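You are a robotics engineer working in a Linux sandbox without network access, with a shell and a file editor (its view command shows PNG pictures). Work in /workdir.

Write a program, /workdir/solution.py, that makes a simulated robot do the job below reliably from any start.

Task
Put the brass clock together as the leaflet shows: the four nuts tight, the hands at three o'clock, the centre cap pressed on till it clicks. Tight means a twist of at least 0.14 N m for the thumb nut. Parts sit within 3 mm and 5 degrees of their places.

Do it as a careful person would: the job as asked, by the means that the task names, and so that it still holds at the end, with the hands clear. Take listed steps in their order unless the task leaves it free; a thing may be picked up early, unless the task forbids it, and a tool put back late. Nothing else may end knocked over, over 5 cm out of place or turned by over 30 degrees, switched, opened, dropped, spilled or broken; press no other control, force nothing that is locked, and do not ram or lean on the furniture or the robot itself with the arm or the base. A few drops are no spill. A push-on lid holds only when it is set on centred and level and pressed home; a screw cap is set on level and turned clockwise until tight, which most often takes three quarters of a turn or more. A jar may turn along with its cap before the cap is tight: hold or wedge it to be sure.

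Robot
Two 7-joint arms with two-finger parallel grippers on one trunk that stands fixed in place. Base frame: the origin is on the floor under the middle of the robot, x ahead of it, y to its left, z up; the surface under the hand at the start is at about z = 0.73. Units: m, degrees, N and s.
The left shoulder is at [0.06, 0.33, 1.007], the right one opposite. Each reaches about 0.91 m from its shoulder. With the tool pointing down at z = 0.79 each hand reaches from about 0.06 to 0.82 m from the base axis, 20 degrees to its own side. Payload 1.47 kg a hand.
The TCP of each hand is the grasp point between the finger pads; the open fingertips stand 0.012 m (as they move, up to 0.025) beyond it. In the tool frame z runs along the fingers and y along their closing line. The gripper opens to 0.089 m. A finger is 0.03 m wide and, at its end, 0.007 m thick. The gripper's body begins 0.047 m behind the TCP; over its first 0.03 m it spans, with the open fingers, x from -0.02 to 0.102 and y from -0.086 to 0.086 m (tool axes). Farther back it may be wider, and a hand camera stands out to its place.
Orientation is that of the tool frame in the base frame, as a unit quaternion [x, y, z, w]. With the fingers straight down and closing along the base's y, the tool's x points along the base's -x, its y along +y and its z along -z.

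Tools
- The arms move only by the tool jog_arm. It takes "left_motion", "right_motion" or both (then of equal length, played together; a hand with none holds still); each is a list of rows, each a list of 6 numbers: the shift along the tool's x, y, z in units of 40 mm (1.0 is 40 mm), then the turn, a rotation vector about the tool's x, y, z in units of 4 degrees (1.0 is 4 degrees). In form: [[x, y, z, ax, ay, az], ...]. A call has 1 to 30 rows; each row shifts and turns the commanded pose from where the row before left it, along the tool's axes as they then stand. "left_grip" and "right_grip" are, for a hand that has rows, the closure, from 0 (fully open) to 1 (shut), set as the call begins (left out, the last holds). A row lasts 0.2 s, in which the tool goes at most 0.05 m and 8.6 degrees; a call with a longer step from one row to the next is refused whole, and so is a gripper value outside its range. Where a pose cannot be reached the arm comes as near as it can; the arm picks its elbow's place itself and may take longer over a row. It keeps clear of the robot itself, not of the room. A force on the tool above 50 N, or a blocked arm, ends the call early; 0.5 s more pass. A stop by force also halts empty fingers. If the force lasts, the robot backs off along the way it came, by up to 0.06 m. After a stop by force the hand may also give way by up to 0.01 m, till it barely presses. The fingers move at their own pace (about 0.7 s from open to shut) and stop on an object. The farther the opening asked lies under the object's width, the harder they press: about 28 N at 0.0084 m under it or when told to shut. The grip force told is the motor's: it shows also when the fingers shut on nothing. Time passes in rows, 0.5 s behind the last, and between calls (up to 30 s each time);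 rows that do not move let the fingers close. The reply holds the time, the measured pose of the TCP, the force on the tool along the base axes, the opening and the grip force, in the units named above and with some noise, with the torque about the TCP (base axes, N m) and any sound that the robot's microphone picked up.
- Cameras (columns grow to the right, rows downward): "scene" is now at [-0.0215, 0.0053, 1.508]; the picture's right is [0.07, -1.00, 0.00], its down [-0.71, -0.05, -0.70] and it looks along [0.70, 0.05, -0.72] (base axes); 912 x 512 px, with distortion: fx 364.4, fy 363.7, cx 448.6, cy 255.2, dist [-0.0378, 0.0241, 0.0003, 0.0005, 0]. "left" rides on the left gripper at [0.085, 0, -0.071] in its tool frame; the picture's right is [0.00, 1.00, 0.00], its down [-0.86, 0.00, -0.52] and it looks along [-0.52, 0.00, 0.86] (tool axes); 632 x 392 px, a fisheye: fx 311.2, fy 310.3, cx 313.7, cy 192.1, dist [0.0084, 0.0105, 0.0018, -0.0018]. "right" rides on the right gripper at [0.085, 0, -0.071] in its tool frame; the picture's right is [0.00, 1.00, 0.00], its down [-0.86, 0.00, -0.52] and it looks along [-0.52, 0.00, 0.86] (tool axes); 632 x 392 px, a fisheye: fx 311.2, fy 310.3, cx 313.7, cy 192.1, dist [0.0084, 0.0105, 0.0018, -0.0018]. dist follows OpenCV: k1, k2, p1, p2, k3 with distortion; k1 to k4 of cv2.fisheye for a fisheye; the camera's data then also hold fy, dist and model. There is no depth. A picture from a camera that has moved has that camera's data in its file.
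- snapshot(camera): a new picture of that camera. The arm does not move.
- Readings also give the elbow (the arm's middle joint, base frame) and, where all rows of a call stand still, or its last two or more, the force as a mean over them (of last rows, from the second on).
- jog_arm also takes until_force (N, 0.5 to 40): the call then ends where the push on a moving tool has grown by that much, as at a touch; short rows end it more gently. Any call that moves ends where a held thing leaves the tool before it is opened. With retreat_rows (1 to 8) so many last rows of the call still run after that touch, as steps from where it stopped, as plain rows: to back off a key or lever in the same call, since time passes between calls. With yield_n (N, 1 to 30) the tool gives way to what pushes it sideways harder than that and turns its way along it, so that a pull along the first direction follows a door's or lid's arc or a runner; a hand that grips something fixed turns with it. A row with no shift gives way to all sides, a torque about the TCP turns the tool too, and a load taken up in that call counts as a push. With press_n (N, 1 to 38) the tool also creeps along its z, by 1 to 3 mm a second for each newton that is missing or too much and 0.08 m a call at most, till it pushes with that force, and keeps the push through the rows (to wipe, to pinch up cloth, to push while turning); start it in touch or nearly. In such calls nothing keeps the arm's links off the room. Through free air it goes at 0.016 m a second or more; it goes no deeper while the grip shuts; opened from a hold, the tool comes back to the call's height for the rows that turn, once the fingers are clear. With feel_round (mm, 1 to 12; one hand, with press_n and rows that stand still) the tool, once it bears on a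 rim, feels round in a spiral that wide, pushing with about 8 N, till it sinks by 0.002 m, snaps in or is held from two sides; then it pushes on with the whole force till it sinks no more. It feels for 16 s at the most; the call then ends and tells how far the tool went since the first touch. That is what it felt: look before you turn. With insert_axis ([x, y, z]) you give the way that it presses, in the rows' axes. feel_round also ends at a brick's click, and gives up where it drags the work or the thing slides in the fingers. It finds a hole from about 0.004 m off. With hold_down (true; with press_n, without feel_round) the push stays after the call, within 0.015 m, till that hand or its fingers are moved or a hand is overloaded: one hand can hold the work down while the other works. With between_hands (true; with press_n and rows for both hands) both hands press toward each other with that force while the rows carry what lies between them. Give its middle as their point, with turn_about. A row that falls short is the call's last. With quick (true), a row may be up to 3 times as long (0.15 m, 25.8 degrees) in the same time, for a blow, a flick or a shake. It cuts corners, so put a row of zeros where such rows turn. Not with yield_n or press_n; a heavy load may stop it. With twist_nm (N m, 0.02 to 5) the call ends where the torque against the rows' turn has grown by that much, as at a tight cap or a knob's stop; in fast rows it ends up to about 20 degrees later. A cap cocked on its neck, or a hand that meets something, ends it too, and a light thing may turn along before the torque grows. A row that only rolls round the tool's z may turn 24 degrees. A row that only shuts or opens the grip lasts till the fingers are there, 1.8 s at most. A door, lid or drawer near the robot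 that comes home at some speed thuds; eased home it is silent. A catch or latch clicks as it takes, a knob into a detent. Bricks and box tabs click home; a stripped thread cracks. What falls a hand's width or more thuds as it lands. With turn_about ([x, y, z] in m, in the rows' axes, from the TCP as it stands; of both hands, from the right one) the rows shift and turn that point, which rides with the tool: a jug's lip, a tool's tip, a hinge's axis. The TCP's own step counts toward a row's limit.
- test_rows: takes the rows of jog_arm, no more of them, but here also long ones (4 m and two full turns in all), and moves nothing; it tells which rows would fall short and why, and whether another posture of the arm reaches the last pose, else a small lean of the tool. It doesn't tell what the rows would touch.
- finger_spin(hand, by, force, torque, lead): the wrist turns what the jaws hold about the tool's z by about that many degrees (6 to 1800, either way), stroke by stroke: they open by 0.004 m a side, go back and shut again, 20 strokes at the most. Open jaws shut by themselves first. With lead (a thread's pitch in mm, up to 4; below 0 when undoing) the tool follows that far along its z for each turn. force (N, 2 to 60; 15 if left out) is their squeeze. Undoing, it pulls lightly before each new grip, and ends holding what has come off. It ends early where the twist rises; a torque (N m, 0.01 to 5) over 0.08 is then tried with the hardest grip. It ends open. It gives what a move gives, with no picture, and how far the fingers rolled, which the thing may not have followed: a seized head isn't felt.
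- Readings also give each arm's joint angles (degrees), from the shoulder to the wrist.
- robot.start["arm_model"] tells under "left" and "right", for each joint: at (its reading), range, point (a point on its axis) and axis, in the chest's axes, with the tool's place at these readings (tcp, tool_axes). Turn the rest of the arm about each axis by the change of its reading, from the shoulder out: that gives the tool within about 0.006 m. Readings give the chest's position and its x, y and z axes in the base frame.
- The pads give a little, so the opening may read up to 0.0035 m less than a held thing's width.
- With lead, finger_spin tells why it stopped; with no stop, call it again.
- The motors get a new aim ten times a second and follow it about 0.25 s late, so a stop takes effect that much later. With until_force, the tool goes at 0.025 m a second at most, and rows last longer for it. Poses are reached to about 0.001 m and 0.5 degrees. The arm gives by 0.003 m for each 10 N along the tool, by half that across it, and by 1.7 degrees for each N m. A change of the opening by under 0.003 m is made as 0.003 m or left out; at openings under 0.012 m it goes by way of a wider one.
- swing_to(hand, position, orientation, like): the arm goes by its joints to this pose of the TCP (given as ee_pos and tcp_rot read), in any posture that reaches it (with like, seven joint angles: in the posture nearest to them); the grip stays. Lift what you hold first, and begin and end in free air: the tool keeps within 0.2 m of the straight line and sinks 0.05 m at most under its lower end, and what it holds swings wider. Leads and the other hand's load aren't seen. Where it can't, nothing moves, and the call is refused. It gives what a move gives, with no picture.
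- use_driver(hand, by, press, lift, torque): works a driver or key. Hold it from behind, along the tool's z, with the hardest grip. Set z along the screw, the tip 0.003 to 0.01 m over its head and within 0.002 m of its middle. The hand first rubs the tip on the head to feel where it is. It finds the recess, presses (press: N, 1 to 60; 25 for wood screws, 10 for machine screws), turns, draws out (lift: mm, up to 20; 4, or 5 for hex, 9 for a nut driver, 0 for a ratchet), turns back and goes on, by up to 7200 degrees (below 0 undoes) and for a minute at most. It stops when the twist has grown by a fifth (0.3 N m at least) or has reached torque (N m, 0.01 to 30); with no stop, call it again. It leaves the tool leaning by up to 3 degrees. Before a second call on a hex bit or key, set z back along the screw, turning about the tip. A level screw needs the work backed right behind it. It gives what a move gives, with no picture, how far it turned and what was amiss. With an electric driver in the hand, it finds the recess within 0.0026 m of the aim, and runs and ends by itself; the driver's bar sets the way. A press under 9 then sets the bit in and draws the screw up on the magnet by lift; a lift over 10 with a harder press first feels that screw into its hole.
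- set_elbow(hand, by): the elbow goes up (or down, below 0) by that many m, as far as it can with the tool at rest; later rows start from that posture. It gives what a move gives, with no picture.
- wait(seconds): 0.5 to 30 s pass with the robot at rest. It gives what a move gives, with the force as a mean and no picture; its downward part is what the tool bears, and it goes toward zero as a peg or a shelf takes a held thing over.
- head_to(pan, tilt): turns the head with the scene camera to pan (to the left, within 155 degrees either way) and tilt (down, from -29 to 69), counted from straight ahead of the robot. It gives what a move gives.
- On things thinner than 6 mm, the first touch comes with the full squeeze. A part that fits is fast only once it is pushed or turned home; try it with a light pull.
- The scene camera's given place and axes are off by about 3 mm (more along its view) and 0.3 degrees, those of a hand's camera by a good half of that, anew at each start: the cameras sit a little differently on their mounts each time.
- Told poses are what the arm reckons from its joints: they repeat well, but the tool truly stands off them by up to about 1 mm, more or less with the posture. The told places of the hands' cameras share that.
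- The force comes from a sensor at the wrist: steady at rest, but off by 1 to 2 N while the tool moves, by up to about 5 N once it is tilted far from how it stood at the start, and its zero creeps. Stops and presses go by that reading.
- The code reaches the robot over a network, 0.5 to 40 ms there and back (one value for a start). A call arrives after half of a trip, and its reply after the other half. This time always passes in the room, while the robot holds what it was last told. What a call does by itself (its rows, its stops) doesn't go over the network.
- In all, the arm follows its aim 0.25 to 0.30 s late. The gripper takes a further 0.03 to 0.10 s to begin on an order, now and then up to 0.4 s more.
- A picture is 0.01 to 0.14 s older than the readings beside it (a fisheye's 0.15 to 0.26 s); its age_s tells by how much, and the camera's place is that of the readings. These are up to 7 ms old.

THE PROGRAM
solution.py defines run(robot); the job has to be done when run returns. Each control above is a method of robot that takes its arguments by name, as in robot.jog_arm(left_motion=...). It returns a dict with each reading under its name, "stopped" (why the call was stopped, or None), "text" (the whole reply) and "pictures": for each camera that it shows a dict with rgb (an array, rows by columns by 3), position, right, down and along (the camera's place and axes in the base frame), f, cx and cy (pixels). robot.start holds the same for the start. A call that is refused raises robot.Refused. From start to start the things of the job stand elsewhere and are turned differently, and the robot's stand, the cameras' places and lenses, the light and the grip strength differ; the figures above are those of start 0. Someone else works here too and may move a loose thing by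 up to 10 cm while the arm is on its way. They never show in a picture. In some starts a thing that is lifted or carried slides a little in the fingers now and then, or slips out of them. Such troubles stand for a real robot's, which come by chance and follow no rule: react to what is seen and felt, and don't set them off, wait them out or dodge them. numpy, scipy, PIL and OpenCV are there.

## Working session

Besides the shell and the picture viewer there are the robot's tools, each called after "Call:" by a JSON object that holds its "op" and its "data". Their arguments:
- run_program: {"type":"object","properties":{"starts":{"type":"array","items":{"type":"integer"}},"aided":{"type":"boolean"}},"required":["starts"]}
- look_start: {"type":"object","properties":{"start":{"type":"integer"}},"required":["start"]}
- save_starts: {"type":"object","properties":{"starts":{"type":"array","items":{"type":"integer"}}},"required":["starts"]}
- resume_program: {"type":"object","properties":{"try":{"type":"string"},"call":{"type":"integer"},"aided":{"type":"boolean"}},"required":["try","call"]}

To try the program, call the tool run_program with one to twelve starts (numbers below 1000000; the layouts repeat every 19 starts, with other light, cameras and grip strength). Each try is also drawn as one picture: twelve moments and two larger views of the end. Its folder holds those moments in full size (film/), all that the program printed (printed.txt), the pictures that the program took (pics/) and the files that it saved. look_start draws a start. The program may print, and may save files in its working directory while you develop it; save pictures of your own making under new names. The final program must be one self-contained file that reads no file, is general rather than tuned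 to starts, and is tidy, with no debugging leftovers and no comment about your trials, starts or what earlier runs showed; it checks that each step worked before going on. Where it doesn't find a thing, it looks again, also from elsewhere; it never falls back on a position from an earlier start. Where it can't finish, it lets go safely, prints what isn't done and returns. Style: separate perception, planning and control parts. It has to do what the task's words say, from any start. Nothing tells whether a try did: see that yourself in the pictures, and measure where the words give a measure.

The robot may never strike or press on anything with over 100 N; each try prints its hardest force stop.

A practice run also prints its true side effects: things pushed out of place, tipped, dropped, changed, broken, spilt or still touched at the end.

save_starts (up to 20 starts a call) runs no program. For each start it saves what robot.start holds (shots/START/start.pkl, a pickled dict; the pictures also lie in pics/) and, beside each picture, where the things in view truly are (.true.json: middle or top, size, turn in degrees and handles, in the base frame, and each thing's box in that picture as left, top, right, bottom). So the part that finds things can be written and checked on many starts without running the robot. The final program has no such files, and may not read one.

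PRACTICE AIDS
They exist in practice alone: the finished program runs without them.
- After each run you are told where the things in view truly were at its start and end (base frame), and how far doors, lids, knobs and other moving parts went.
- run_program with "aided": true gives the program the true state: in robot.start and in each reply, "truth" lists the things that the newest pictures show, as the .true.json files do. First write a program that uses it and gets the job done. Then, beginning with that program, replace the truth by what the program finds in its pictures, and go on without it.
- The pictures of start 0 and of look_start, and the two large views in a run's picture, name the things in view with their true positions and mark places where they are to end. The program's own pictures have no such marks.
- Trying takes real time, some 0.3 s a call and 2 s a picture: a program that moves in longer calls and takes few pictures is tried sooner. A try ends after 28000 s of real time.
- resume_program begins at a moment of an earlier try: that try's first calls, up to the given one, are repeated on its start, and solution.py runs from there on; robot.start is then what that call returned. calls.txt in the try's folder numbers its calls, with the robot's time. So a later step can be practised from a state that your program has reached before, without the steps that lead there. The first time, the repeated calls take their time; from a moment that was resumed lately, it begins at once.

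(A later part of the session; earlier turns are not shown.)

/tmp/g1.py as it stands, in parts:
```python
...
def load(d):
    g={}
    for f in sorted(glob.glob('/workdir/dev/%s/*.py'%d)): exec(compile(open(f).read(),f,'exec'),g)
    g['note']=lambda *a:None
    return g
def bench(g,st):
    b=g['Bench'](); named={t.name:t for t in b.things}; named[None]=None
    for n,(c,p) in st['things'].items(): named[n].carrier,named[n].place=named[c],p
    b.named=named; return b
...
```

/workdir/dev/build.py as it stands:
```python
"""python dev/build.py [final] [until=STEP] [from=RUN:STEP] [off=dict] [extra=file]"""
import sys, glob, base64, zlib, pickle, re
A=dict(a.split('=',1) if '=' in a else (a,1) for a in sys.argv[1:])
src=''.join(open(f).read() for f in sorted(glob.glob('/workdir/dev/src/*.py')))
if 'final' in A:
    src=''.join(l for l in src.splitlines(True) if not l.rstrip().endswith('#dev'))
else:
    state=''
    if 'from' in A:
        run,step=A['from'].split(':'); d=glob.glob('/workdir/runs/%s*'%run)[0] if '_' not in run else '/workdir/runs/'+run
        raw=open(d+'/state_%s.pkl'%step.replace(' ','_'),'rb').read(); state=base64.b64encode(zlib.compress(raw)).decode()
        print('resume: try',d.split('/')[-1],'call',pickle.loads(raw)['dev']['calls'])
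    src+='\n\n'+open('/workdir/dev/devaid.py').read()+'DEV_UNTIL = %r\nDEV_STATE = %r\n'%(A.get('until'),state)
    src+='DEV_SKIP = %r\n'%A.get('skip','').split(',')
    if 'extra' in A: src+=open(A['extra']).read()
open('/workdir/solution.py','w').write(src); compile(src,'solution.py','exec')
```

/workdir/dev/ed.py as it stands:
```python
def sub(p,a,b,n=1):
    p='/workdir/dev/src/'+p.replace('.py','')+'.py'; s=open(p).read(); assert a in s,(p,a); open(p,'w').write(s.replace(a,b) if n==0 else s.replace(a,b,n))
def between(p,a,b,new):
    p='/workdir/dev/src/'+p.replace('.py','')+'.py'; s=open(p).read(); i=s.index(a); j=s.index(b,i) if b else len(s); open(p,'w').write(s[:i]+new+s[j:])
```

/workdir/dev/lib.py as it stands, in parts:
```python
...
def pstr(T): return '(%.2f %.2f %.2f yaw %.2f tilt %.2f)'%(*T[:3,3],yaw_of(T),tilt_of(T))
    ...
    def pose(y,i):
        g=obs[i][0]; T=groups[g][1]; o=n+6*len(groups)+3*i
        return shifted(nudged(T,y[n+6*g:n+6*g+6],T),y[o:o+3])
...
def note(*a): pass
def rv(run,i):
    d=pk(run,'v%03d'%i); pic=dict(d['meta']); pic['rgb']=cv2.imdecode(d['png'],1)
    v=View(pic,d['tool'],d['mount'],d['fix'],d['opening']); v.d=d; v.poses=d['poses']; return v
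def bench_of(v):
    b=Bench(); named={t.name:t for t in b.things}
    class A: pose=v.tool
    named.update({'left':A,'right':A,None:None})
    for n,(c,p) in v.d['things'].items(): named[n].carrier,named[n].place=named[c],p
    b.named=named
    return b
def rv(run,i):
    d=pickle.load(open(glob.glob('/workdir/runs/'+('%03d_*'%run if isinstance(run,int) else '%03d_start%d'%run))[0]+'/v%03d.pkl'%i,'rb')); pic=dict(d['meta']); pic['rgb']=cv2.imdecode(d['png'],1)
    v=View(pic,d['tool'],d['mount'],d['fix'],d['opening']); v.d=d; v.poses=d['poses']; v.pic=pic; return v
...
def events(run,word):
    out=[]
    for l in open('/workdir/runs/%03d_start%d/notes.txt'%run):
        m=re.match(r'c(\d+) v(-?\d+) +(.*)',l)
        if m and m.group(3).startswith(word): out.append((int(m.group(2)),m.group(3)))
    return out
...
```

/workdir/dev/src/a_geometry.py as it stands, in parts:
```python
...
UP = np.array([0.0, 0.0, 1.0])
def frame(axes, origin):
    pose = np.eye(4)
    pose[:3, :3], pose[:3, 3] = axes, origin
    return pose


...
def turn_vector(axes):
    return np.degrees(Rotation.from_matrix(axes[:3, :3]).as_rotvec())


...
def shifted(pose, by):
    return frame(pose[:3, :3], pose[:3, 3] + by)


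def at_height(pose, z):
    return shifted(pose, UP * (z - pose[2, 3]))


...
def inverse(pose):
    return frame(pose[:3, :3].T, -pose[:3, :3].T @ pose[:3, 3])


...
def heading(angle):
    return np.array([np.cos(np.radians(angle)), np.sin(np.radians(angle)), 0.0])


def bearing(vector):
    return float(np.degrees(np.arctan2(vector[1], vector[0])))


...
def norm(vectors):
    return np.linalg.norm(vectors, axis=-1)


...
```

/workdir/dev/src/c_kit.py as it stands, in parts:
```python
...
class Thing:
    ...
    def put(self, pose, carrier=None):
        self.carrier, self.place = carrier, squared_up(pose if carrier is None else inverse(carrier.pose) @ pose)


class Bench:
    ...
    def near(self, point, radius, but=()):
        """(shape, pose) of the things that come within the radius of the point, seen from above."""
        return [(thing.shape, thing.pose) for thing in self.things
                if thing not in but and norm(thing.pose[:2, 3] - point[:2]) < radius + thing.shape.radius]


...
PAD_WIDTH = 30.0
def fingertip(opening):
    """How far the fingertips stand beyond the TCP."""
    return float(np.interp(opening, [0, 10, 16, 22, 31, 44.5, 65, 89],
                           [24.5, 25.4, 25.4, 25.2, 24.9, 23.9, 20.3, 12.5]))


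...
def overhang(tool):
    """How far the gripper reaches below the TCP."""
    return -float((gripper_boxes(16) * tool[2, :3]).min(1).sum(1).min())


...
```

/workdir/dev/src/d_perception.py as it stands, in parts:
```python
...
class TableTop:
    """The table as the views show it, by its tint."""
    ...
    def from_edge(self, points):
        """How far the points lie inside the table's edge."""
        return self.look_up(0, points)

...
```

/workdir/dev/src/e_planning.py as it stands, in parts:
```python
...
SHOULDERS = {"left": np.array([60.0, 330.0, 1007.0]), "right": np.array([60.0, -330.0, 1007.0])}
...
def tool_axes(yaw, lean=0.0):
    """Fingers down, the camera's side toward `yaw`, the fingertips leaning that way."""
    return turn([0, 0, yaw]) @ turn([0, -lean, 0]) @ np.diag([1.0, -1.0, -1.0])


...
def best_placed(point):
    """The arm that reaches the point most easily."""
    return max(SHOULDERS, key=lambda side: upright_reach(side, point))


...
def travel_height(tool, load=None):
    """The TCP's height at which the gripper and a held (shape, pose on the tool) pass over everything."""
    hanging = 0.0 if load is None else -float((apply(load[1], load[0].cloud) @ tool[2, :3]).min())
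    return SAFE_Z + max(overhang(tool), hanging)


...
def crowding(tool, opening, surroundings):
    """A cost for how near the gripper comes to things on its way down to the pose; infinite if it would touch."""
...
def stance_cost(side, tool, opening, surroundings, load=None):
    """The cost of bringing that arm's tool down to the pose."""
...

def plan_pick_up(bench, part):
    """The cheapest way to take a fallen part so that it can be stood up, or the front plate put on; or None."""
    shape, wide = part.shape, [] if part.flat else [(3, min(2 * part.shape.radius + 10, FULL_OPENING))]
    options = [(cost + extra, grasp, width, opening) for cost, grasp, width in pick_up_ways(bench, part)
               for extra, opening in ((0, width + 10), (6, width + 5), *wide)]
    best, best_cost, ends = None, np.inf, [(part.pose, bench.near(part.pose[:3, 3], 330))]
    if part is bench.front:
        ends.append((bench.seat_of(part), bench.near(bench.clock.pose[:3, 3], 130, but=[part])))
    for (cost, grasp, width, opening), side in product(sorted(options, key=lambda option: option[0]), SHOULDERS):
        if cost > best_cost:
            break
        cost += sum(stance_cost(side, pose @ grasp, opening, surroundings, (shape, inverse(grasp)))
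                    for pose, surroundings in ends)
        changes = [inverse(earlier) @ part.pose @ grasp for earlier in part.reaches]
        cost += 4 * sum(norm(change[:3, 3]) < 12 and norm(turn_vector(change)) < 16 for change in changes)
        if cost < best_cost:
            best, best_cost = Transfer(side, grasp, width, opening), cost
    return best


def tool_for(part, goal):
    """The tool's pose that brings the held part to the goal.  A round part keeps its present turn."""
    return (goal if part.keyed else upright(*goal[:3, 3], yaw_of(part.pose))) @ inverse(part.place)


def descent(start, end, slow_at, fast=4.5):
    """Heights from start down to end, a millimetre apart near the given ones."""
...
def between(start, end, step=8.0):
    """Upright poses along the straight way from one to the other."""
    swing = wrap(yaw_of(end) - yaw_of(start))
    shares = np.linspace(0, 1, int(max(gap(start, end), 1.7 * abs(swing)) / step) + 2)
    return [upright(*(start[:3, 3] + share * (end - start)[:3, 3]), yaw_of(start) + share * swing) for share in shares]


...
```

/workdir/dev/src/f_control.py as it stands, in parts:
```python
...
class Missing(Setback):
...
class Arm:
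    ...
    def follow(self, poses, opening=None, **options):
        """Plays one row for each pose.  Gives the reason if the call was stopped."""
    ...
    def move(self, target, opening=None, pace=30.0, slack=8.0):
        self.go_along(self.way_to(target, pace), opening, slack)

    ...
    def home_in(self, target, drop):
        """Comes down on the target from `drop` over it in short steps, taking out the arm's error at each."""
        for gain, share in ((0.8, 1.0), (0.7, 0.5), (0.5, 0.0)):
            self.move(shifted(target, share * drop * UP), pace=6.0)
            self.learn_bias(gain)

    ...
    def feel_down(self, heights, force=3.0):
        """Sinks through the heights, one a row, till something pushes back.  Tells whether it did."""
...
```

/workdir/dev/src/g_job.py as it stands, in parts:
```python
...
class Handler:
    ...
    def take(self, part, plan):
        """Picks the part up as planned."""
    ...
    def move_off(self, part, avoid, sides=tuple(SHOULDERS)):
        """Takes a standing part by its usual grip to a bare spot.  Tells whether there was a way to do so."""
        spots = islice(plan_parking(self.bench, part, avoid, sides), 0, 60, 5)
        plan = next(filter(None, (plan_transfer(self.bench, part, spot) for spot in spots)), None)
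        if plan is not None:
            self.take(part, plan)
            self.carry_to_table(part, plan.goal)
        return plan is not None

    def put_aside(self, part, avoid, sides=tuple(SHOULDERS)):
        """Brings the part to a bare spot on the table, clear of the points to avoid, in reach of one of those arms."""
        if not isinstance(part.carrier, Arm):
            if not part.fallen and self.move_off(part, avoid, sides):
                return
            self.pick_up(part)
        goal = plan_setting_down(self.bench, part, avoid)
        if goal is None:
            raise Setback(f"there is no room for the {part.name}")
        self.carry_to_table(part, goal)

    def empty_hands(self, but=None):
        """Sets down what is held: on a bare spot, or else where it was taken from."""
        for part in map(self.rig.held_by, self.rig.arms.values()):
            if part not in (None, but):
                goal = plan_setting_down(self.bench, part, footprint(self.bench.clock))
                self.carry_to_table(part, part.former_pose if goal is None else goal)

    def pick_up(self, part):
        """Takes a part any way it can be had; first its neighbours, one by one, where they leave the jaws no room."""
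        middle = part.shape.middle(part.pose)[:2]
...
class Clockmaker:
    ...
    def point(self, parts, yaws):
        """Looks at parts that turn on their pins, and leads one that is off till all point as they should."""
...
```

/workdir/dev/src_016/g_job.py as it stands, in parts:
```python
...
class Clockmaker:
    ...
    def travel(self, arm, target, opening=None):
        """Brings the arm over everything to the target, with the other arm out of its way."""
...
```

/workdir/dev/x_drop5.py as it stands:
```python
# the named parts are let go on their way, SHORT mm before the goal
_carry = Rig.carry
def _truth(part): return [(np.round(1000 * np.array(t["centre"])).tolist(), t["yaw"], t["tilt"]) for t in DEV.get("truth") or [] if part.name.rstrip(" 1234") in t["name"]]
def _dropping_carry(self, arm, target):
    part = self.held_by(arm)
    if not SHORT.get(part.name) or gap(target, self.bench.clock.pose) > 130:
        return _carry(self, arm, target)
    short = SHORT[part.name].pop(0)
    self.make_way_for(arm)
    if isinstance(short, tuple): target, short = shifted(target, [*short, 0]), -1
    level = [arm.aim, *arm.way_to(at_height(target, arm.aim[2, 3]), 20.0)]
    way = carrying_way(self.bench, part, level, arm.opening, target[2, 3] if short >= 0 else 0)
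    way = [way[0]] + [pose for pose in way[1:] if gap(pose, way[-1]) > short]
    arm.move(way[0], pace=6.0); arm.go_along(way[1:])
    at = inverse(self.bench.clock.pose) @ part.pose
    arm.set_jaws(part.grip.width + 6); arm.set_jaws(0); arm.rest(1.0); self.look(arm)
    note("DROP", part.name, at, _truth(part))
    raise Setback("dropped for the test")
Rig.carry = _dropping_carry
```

View /tmp/a.png

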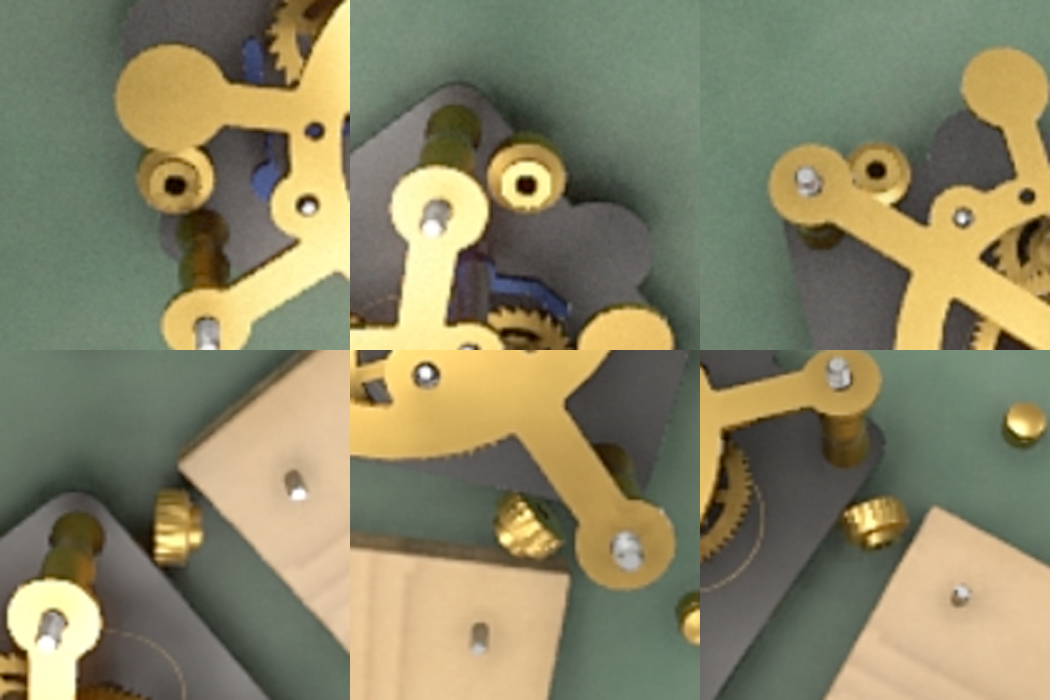

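```bash
cd /workdir; cat > /tmp/e.py <<'EOF'
exec(open('/workdir/dev/ed.py').read())
sub('e_planning.py','''        changes = [inverse(earlier) @ part.pose @ grasp for earlier in part.reaches]
        cost += 4 * sum(norm(change[:3, 3]) < 12 and norm(turn_vector(change)) < 16 for change in changes)
''','''        cost += repetition_cost(part, part.pose @ grasp)
''')
sub('e_planning.py','''def plan_pick_up(''','''def repetition_cost(part, tool):
    """A cost for reaching for a part again in a way that has not got it."""
    changes = [inverse(earlier) @ tool for earlier in part.reaches]
    return 4.0 * sum(norm(change[:3, 3]) < 12 and norm(turn_vector(change)) < 16 for change in changes)


def plan_pick_up(''')
sub('e_planning.py','''def tool_for(''','''def sweeps(bench, part, points):
    """Yields (cost, tool pose, shift) for the shut fingertips to move a part away from the points.

    They push it from behind, or else drag it by its top.
    """
    def room_at(point):
        return min(outlines.query(point[:2])[0], part.shape.radius + 25) + min(solids.query(point)[0], 30) / 2

    cloud, middle = part.cloud, part.shape.middle(part.pose)
    solids, outlines = cKDTree(points[points[:, 2] > cloud[:, 2].min() + 2]), cKDTree(points[:, :2])
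    squeeze = min(solids.query(middle)[0], part.shape.radius) - 2
    top = cloud[cloud[:, 2] > cloud[:, 2].max() - 1].mean(0)
    for way, length in product(range(0, 360, 15), (12, 25, 45, 70)):
        track = middle + np.arange(4, length + 1, 4)[:, None] * heading(way)
        gain = room_at(track[-1]) - room_at(middle)
        if gain > 3 and solids.query(track)[0].min() > squeeze and bench.table.from_edge(track[-1]) > 45:
            behind = middle - heading(way) * (((middle - cloud) @ heading(way)).max() + PAD_WIDTH / 2 + 2)
            for (extra, tip), yaw in product(((0, behind), (12, top)), (90, -90, 0, 180)):
                tool = frame(tool_axes(way + yaw), tip + (fingertip(0) - 2.5) * UP)
                yield extra - gain + length / 10 + repetition_cost(part, tool), tool, length * heading(way)


def plan_sweep(bench, part):
    """The best (side, tool pose, shift) with which to move a part into the open; or None."""
    surroundings = bench.near(part.pose[:3, 3], 200, but=[part])
    points = np.concatenate([thing.cloud for thing in bench.things if thing is not part])
    for _, tool, shift in sorted(sweeps(bench, part, points), key=lambda option: option[0]):
        side = best_placed(tool[:3, 3])
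        if all(np.isfinite(stance_cost(side, shifted(tool, share * shift), 0, surroundings))
               for share in np.linspace(0, 1, 8)):
            return side, tool, shift
    return None


def tool_for(''')
sub('g_job.py','''        if plan is not None:
            part.reaches.append(part.pose @ plan.grasp)
        self.take(part, plan)
''','''        if plan is not None:
            part.reaches.append(part.pose @ plan.grasp)
        elif part.carrier is None:
            self.sweep_out(part)
        self.take(part, plan)

    def sweep_out(self, part):
        """Moves a part into the open with the shut fingertips, if there is a way; it then has to be found anew."""
        plan = plan_sweep(self.bench, part)
        if plan is None:
            return
        arm, tool, shift = self.rig.arms[plan[0]], *plan[1:]
        part.reaches.append(tool)
        self.rig.travel(arm, at_height(tool, travel_height(tool)), 0)
        arm.home_in(at_height(tool, part.cloud[:, 2].max() + overhang(tool) + 5), 10.0)
        if arm.feel_down(descent(arm.aim[2, 3], tool[2, 3], [], 1.0)):
            arm.move(shifted(arm.aim, -1.2 * UP))
        start = arm.pose; force = arm.force  #dev
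        arm.follow([shifted(arm.aim, share * shift) for share in np.linspace(0, 1, int(norm(shift) / 2.5))],
                   until_force=6.0)
        note("  SWEPT", tool, shift, "went", (arm.pose - start)[:3, 3], start[2, 3] - tool[2, 3], force, arm.force, arm.reply["stopped"])  #dev
        part.put(shifted(part.pose, shift))
        part.misses.clear()
        raise Missing(part)
''')
EOF
python /tmp/e.py; cat > /tmp/t.py <<'EOF'
exec(open('/workdir/dev/lib.py').read())
import time
T=TableTop.__new__(TableTop); T.maps=pickle.load(open('/workdir/runs/032_start205/state_front_plate.pkl','rb'))['table']
for name in ('nut 1','nut 2'):
    i,txt=events((34,205),'found '+name)[0]; v=rv((34,205),i+1); b=bench_of(v); b.table=T; n=b.named[name]; n.fallen=True; t=time.time()
    p=plan_sweep(b,n); print(txt,'%.0fs'%(time.time()-t),p and (p[0],pstr(p[1]),bearing(p[1][:3,0]),p[2]))
EOF
python /tmp/t.py
```

```text
found nut 1 (692.32 63.67 759.17 yaw 129.00 tilt 179.0) 0s None
found nut 2 (645.31 -54.57 740.13 yaw 43.02 tilt 87.7) 0s None
```

```bash
cd /workdir; cat >> /tmp/t.py <<'EOF'
    pts=np.concatenate([t.cloud for t in b.things if t is not n]); o=sorted(sweeps(b,n,pts),key=lambda o:o[0]); print(len(o))
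    seen=set()
    for c,tool,sh in o:
        key=(round(bearing(sh)),round(tool[2,3]))
        if key in seen or len(seen)>7: continue
        seen.add(key)
        for c2,t2,s2 in o:
            if np.allclose(t2[:3,3],tool[:3,3]) and np.allclose(s2,sh) and abs(bearing(t2[:3,0]))<=90:
                print('%.0f'%c,key,norm(sh).round(),'yaw %.0f'%bearing(t2[:3,0]),[[t.name[:5] for t in b.things if t is not n and crowding(shifted(t2,k*sh),0,[(t.shape,t.pose)])==np.inf] for k in (0,.3,.6,1)])
EOF
python /tmp/t.py
```

```text
found nut 1 (692.32 63.67 759.17 yaw 129.00 tilt 179.0) 0s None
304
-35 (0, 775) 45.0 yaw 90 [['back ', 'ancho', 'pilla', 'front'], ['back ', 'ancho', 'pilla', 'front'], ['pilla', 'front'], ['front']]
-35 (0, 775) 45.0 yaw -90 [['back ', 'ancho', 'pilla', 'front'], ['back ', 'ancho', 'pilla', 'front'], ['pilla', 'front'], ['front']]
-35 (0, 775) 45.0 yaw 0 [['back ', 'ancho', 'pilla', 'front'], ['back ', 'ancho', 'pilla', 'front'], ['back ', 'pilla', 'front'], ['front']]
-35 (15, 775) 45.0 yaw -75 [['back ', 'ancho', 'front'], ['back ', 'ancho', 'pilla', 'front'], ['pilla', 'front'], ['pilla', 'front']]
-35 (15, 775) 45.0 yaw 15 [['back ', 'ancho', 'front'], ['back ', 'ancho', 'pilla', 'front'], ['back ', 'pilla', 'front'], ['pilla', 'front']]
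-35 (-15, 775) 45.0 yaw 75 [['ancho', 'pilla', 'front'], ['ancho', 'pilla', 'front'], ['pilla', 'front'], ['front']]
-35 (-15, 775) 45.0 yaw -15 [['back ', 'ancho', 'pilla', 'front'], ['back ', 'ancho', 'pilla', 'front'], ['back ', 'pilla', 'front'], []]
-33 (30, 775) 70.0 yaw -60 [['back ', 'ancho', 'front'], ['pilla', 'front'], ['pilla', 'front'], []]
-33 (30, 775) 70.0 yaw 30 [['back ', 'ancho', 'front'], ['back ', 'ancho', 'pilla', 'front'], ['back ', 'pilla', 'front'], []]
-33 (45, 775) 70.0 yaw -45 [['back ', 'ancho', 'front'], ['ancho', 'pilla', 'front'], ['pilla', 'front'], []]
-33 (45, 775) 70.0 yaw 45 [['back ', 'ancho', 'front'], ['pilla', 'front'], ['back ', 'pilla', 'front'], []]
-33 (60, 775) 70.0 yaw -30 [['ancho', 'front'], ['back ', 'pilla', 'front'], ['back ', 'pilla', 'front'], ['pilla', 'front']]
-33 (60, 775) 70.0 yaw 60 [['back ', 'ancho', 'front'], ['ancho', 'pilla', 'front'], ['back ', 'pilla', 'front'], []]
-33 (-45, 775) 70.0 yaw 45 [['back ', 'ancho', 'pilla', 'front'], ['back ', 'ancho', 'pilla', 'front'], [], []]
-33 (-45, 775) 70.0 yaw -45 [['back ', 'pilla', 'front'], ['back ', 'pilla', 'front'], ['front'], ['front']]
-33 (-30, 775) 70.0 yaw 60 [['back ', 'ancho', 'pilla', 'front'], ['back ', 'pilla', 'front'], [], []]
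-33 (-30, 775) 70.0 yaw -30 [['back ', 'ancho', 'pilla', 'front'], ['back ', 'ancho', 'pilla', 'front'], [], []]
found nut 2 (645.31 -54.57 740.13 yaw 43.02 tilt 87.7) 0s None
24
-12 (0, 762) 70.0 yaw 90 [['fitti', 'back '], ['fitti', 'back ', 'pilla', 'front'], ['fitti', 'back ', 'pilla', 'front'], ['pilla', 'front']]
-12 (0, 762) 70.0 yaw -90 [['fitti', 'back '], ['fitti', 'back ', 'pilla', 'front'], ['fitti', 'back ', 'pilla', 'front'], ['pilla', 'front']]
-12 (0, 762) 70.0 yaw 0 [['front'], ['front'], ['back ', 'pilla', 'front'], ['front']]
-7 (-15, 762) 45.0 yaw 75 [['back '], ['fitti', 'back '], ['fitti', 'back ', 'front'], ['fitti', 'back ', 'front']]
-7 (-15, 762) 45.0 yaw -15 [['back ', 'front'], ['back ', 'front'], ['pilla', 'front'], ['back ', 'pilla', 'front']]
-0 (0, 772) 70.0 yaw 90 [['pilla', 'front'], ['pilla', 'front'], ['pilla', 'front'], []]
-0 (0, 772) 70.0 yaw -90 [['pilla', 'front'], ['pilla', 'front'], ['pilla', 'front'], []]
-0 (0, 772) 70.0 yaw 0 [['pilla', 'front'], ['back ', 'pilla', 'front'], ['front'], []]
5 (-15, 772) 45.0 yaw 75 [['front'], ['pilla', 'front'], ['front'], []]
5 (-15, 772) 45.0 yaw -15 [['pilla', 'front'], ['back ', 'pilla', 'front'], ['pilla', 'front'], []]
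```

```bash
cd /workdir; cat > /tmp/e.py <<'EOF'
exec(open('/workdir/dev/ed.py').read())
between('e_planning.py','''            behind = middle - heading''','def tool_for','''            behind = middle - heading(way) * (((middle - cloud) @ heading(way)).max() + 13)
            starts = [(0, behind, yaw) for yaw in (90, -90)] + [(12, top, yaw) for yaw in range(0, 360, 30)]
            for (extra, tip, yaw), lean in product(starts, (0, 25, 45, -25, -45)):
                axes = tool_axes(way + yaw, lean)
                tool = frame(axes, tip - 2.5 * UP - axes @ [-np.sign(lean) * PAD_WIDTH / 2, 0, fingertip(0)])
                cost = extra - gain + length / 10 + abs(lean - 5) / 15 + repetition_cost(part, tool)
                yield cost, tool, length * heading(way)


def plan_sweep(bench, part):
    """The best (side, tool pose, shift) with which to move a part into the open; or None."""
    surroundings = bench.near(part.pose[:3, 3], 200, but=[part])
    points = np.concatenate([thing.cloud for thing in bench.things if thing is not part])
    for (_, tool, shift), side in product(sorted(sweeps(bench, part, points), key=lambda sweep: sweep[0]), SHOULDERS):
        if all(np.isfinite(stance_cost(side, shifted(tool, share * shift), 0, surroundings))
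               for share in np.linspace(0, 1, 8)):
            return side, tool, shift
    return None


''')
sub('e_planning.py','product(range(0, 360, 15), (12, 25, 45, 70))','product(range(0, 360, 8), (12, 25, 45, 70))')
EOF
python /tmp/e.py; sed -i '/pts=np/,$d' /tmp/t.py; python /tmp/t.py
```

```text
found nut 1 (692.32 63.67 759.17 yaw 129.00 tilt 179.0) 4s None
found nut 2 (645.31 -54.57 740.13 yaw 43.02 tilt 87.7) 1s ('right', '(653.87 -54.82 775.84 yaw -64.00 tilt 135.00)', 116.00000000000001, array([-44.89,   3.14,   0.  ]))
```

```bash
cd /workdir; ls dev dev/src; wc -l dev/src/*.py; ls runs | tail -20; cat dev/mk.sh; ls /tmp/*.py
```

```text
dev:
base.py
build.py
cal19.pkl
cal9.pkl
cal9b.pkl
devaid.py
drops.pkl
e1.py
e2.py
e3.py
e4.py
e5.py
e6.py
ed.py
final_030.py
final_035.py
fp9.pkl
geo.py
kin.py
leaf.py
lib.py
lint.py
meas.py
mk.sh
src
src_016
src_019
src_020
src_021
src_022
src_023
src_025
src_028
src_029
src_030
src_031
src_032
src_035
v.py
x1.py
x2.py
x3.py
x4.py
x_drop.py
x_drop2.py
x_drop3.py
x_drop4.py
x_drop5.py
x_flip.py

dev/src:
a_geometry.py
b_shapes.py
c_kit.py
d_perception.py
e_planning.py
f_control.py
g_job.py
   145 dev/src/a_geometry.py
   199 dev/src/b_shapes.py
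   304 dev/src/c_kit.py
   502 dev/src/d_perception.py
   408 dev/src/e_planning.py
   302 dev/src/f_control.py
   639 dev/src/g_job.py
  2499 total
030_start205
030_start206
030_start207
030_start208
030_start209
031_start3
031_start8
032_start205
032_start207
032_start208
033_start17
034_start205
035_start300
035_start301
035_start302
035_start303
035_start304
036_start205
037_start205
038_start205
(cat /workdir/dev/x_drop5.py; echo "SHORT = $1"; echo "TRIES = $2") > /tmp/x.py; shift; shift; python /workdir/dev/build.py "$@" extra=/tmp/x.py; date
/tmp/a.py
/tmp/before.py
/tmp/e.py
/tmp/e1.py
/tmp/e2.py
/tmp/e3.py
/tmp/f1.py
/tmp/f2.py
/tmp/f3.py
/tmp/f4.py
/tmp/f5.py
/tmp/f6.py
/tmp/f7.py
/tmp/f8.py
/tmp/g.py
/tmp/g1.py
/tmp/g2.py
/tmp/g3.py
/tmp/g4.py
/tmp/j1.py
/tmp/nut1.py
/tmp/nut2.py
/tmp/pg.py
/tmp/pl.py
/tmp/pl2.py
/tmp/pl3.py
/tmp/s1.py
/tmp/s2.py
/tmp/s3.py
/tmp/show.py
/tmp/t.py
/tmp/t1.py
/tmp/t2.py
/tmp/t3.py
/tmp/t4.py
/tmp/t5.py
/tmp/t6.py
/tmp/t7.py
/tmp/t8.py
/tmp/t9.py
/tmp/v1.py
/tmp/v2.py
/tmp/wrap.py
/tmp/x.py
```

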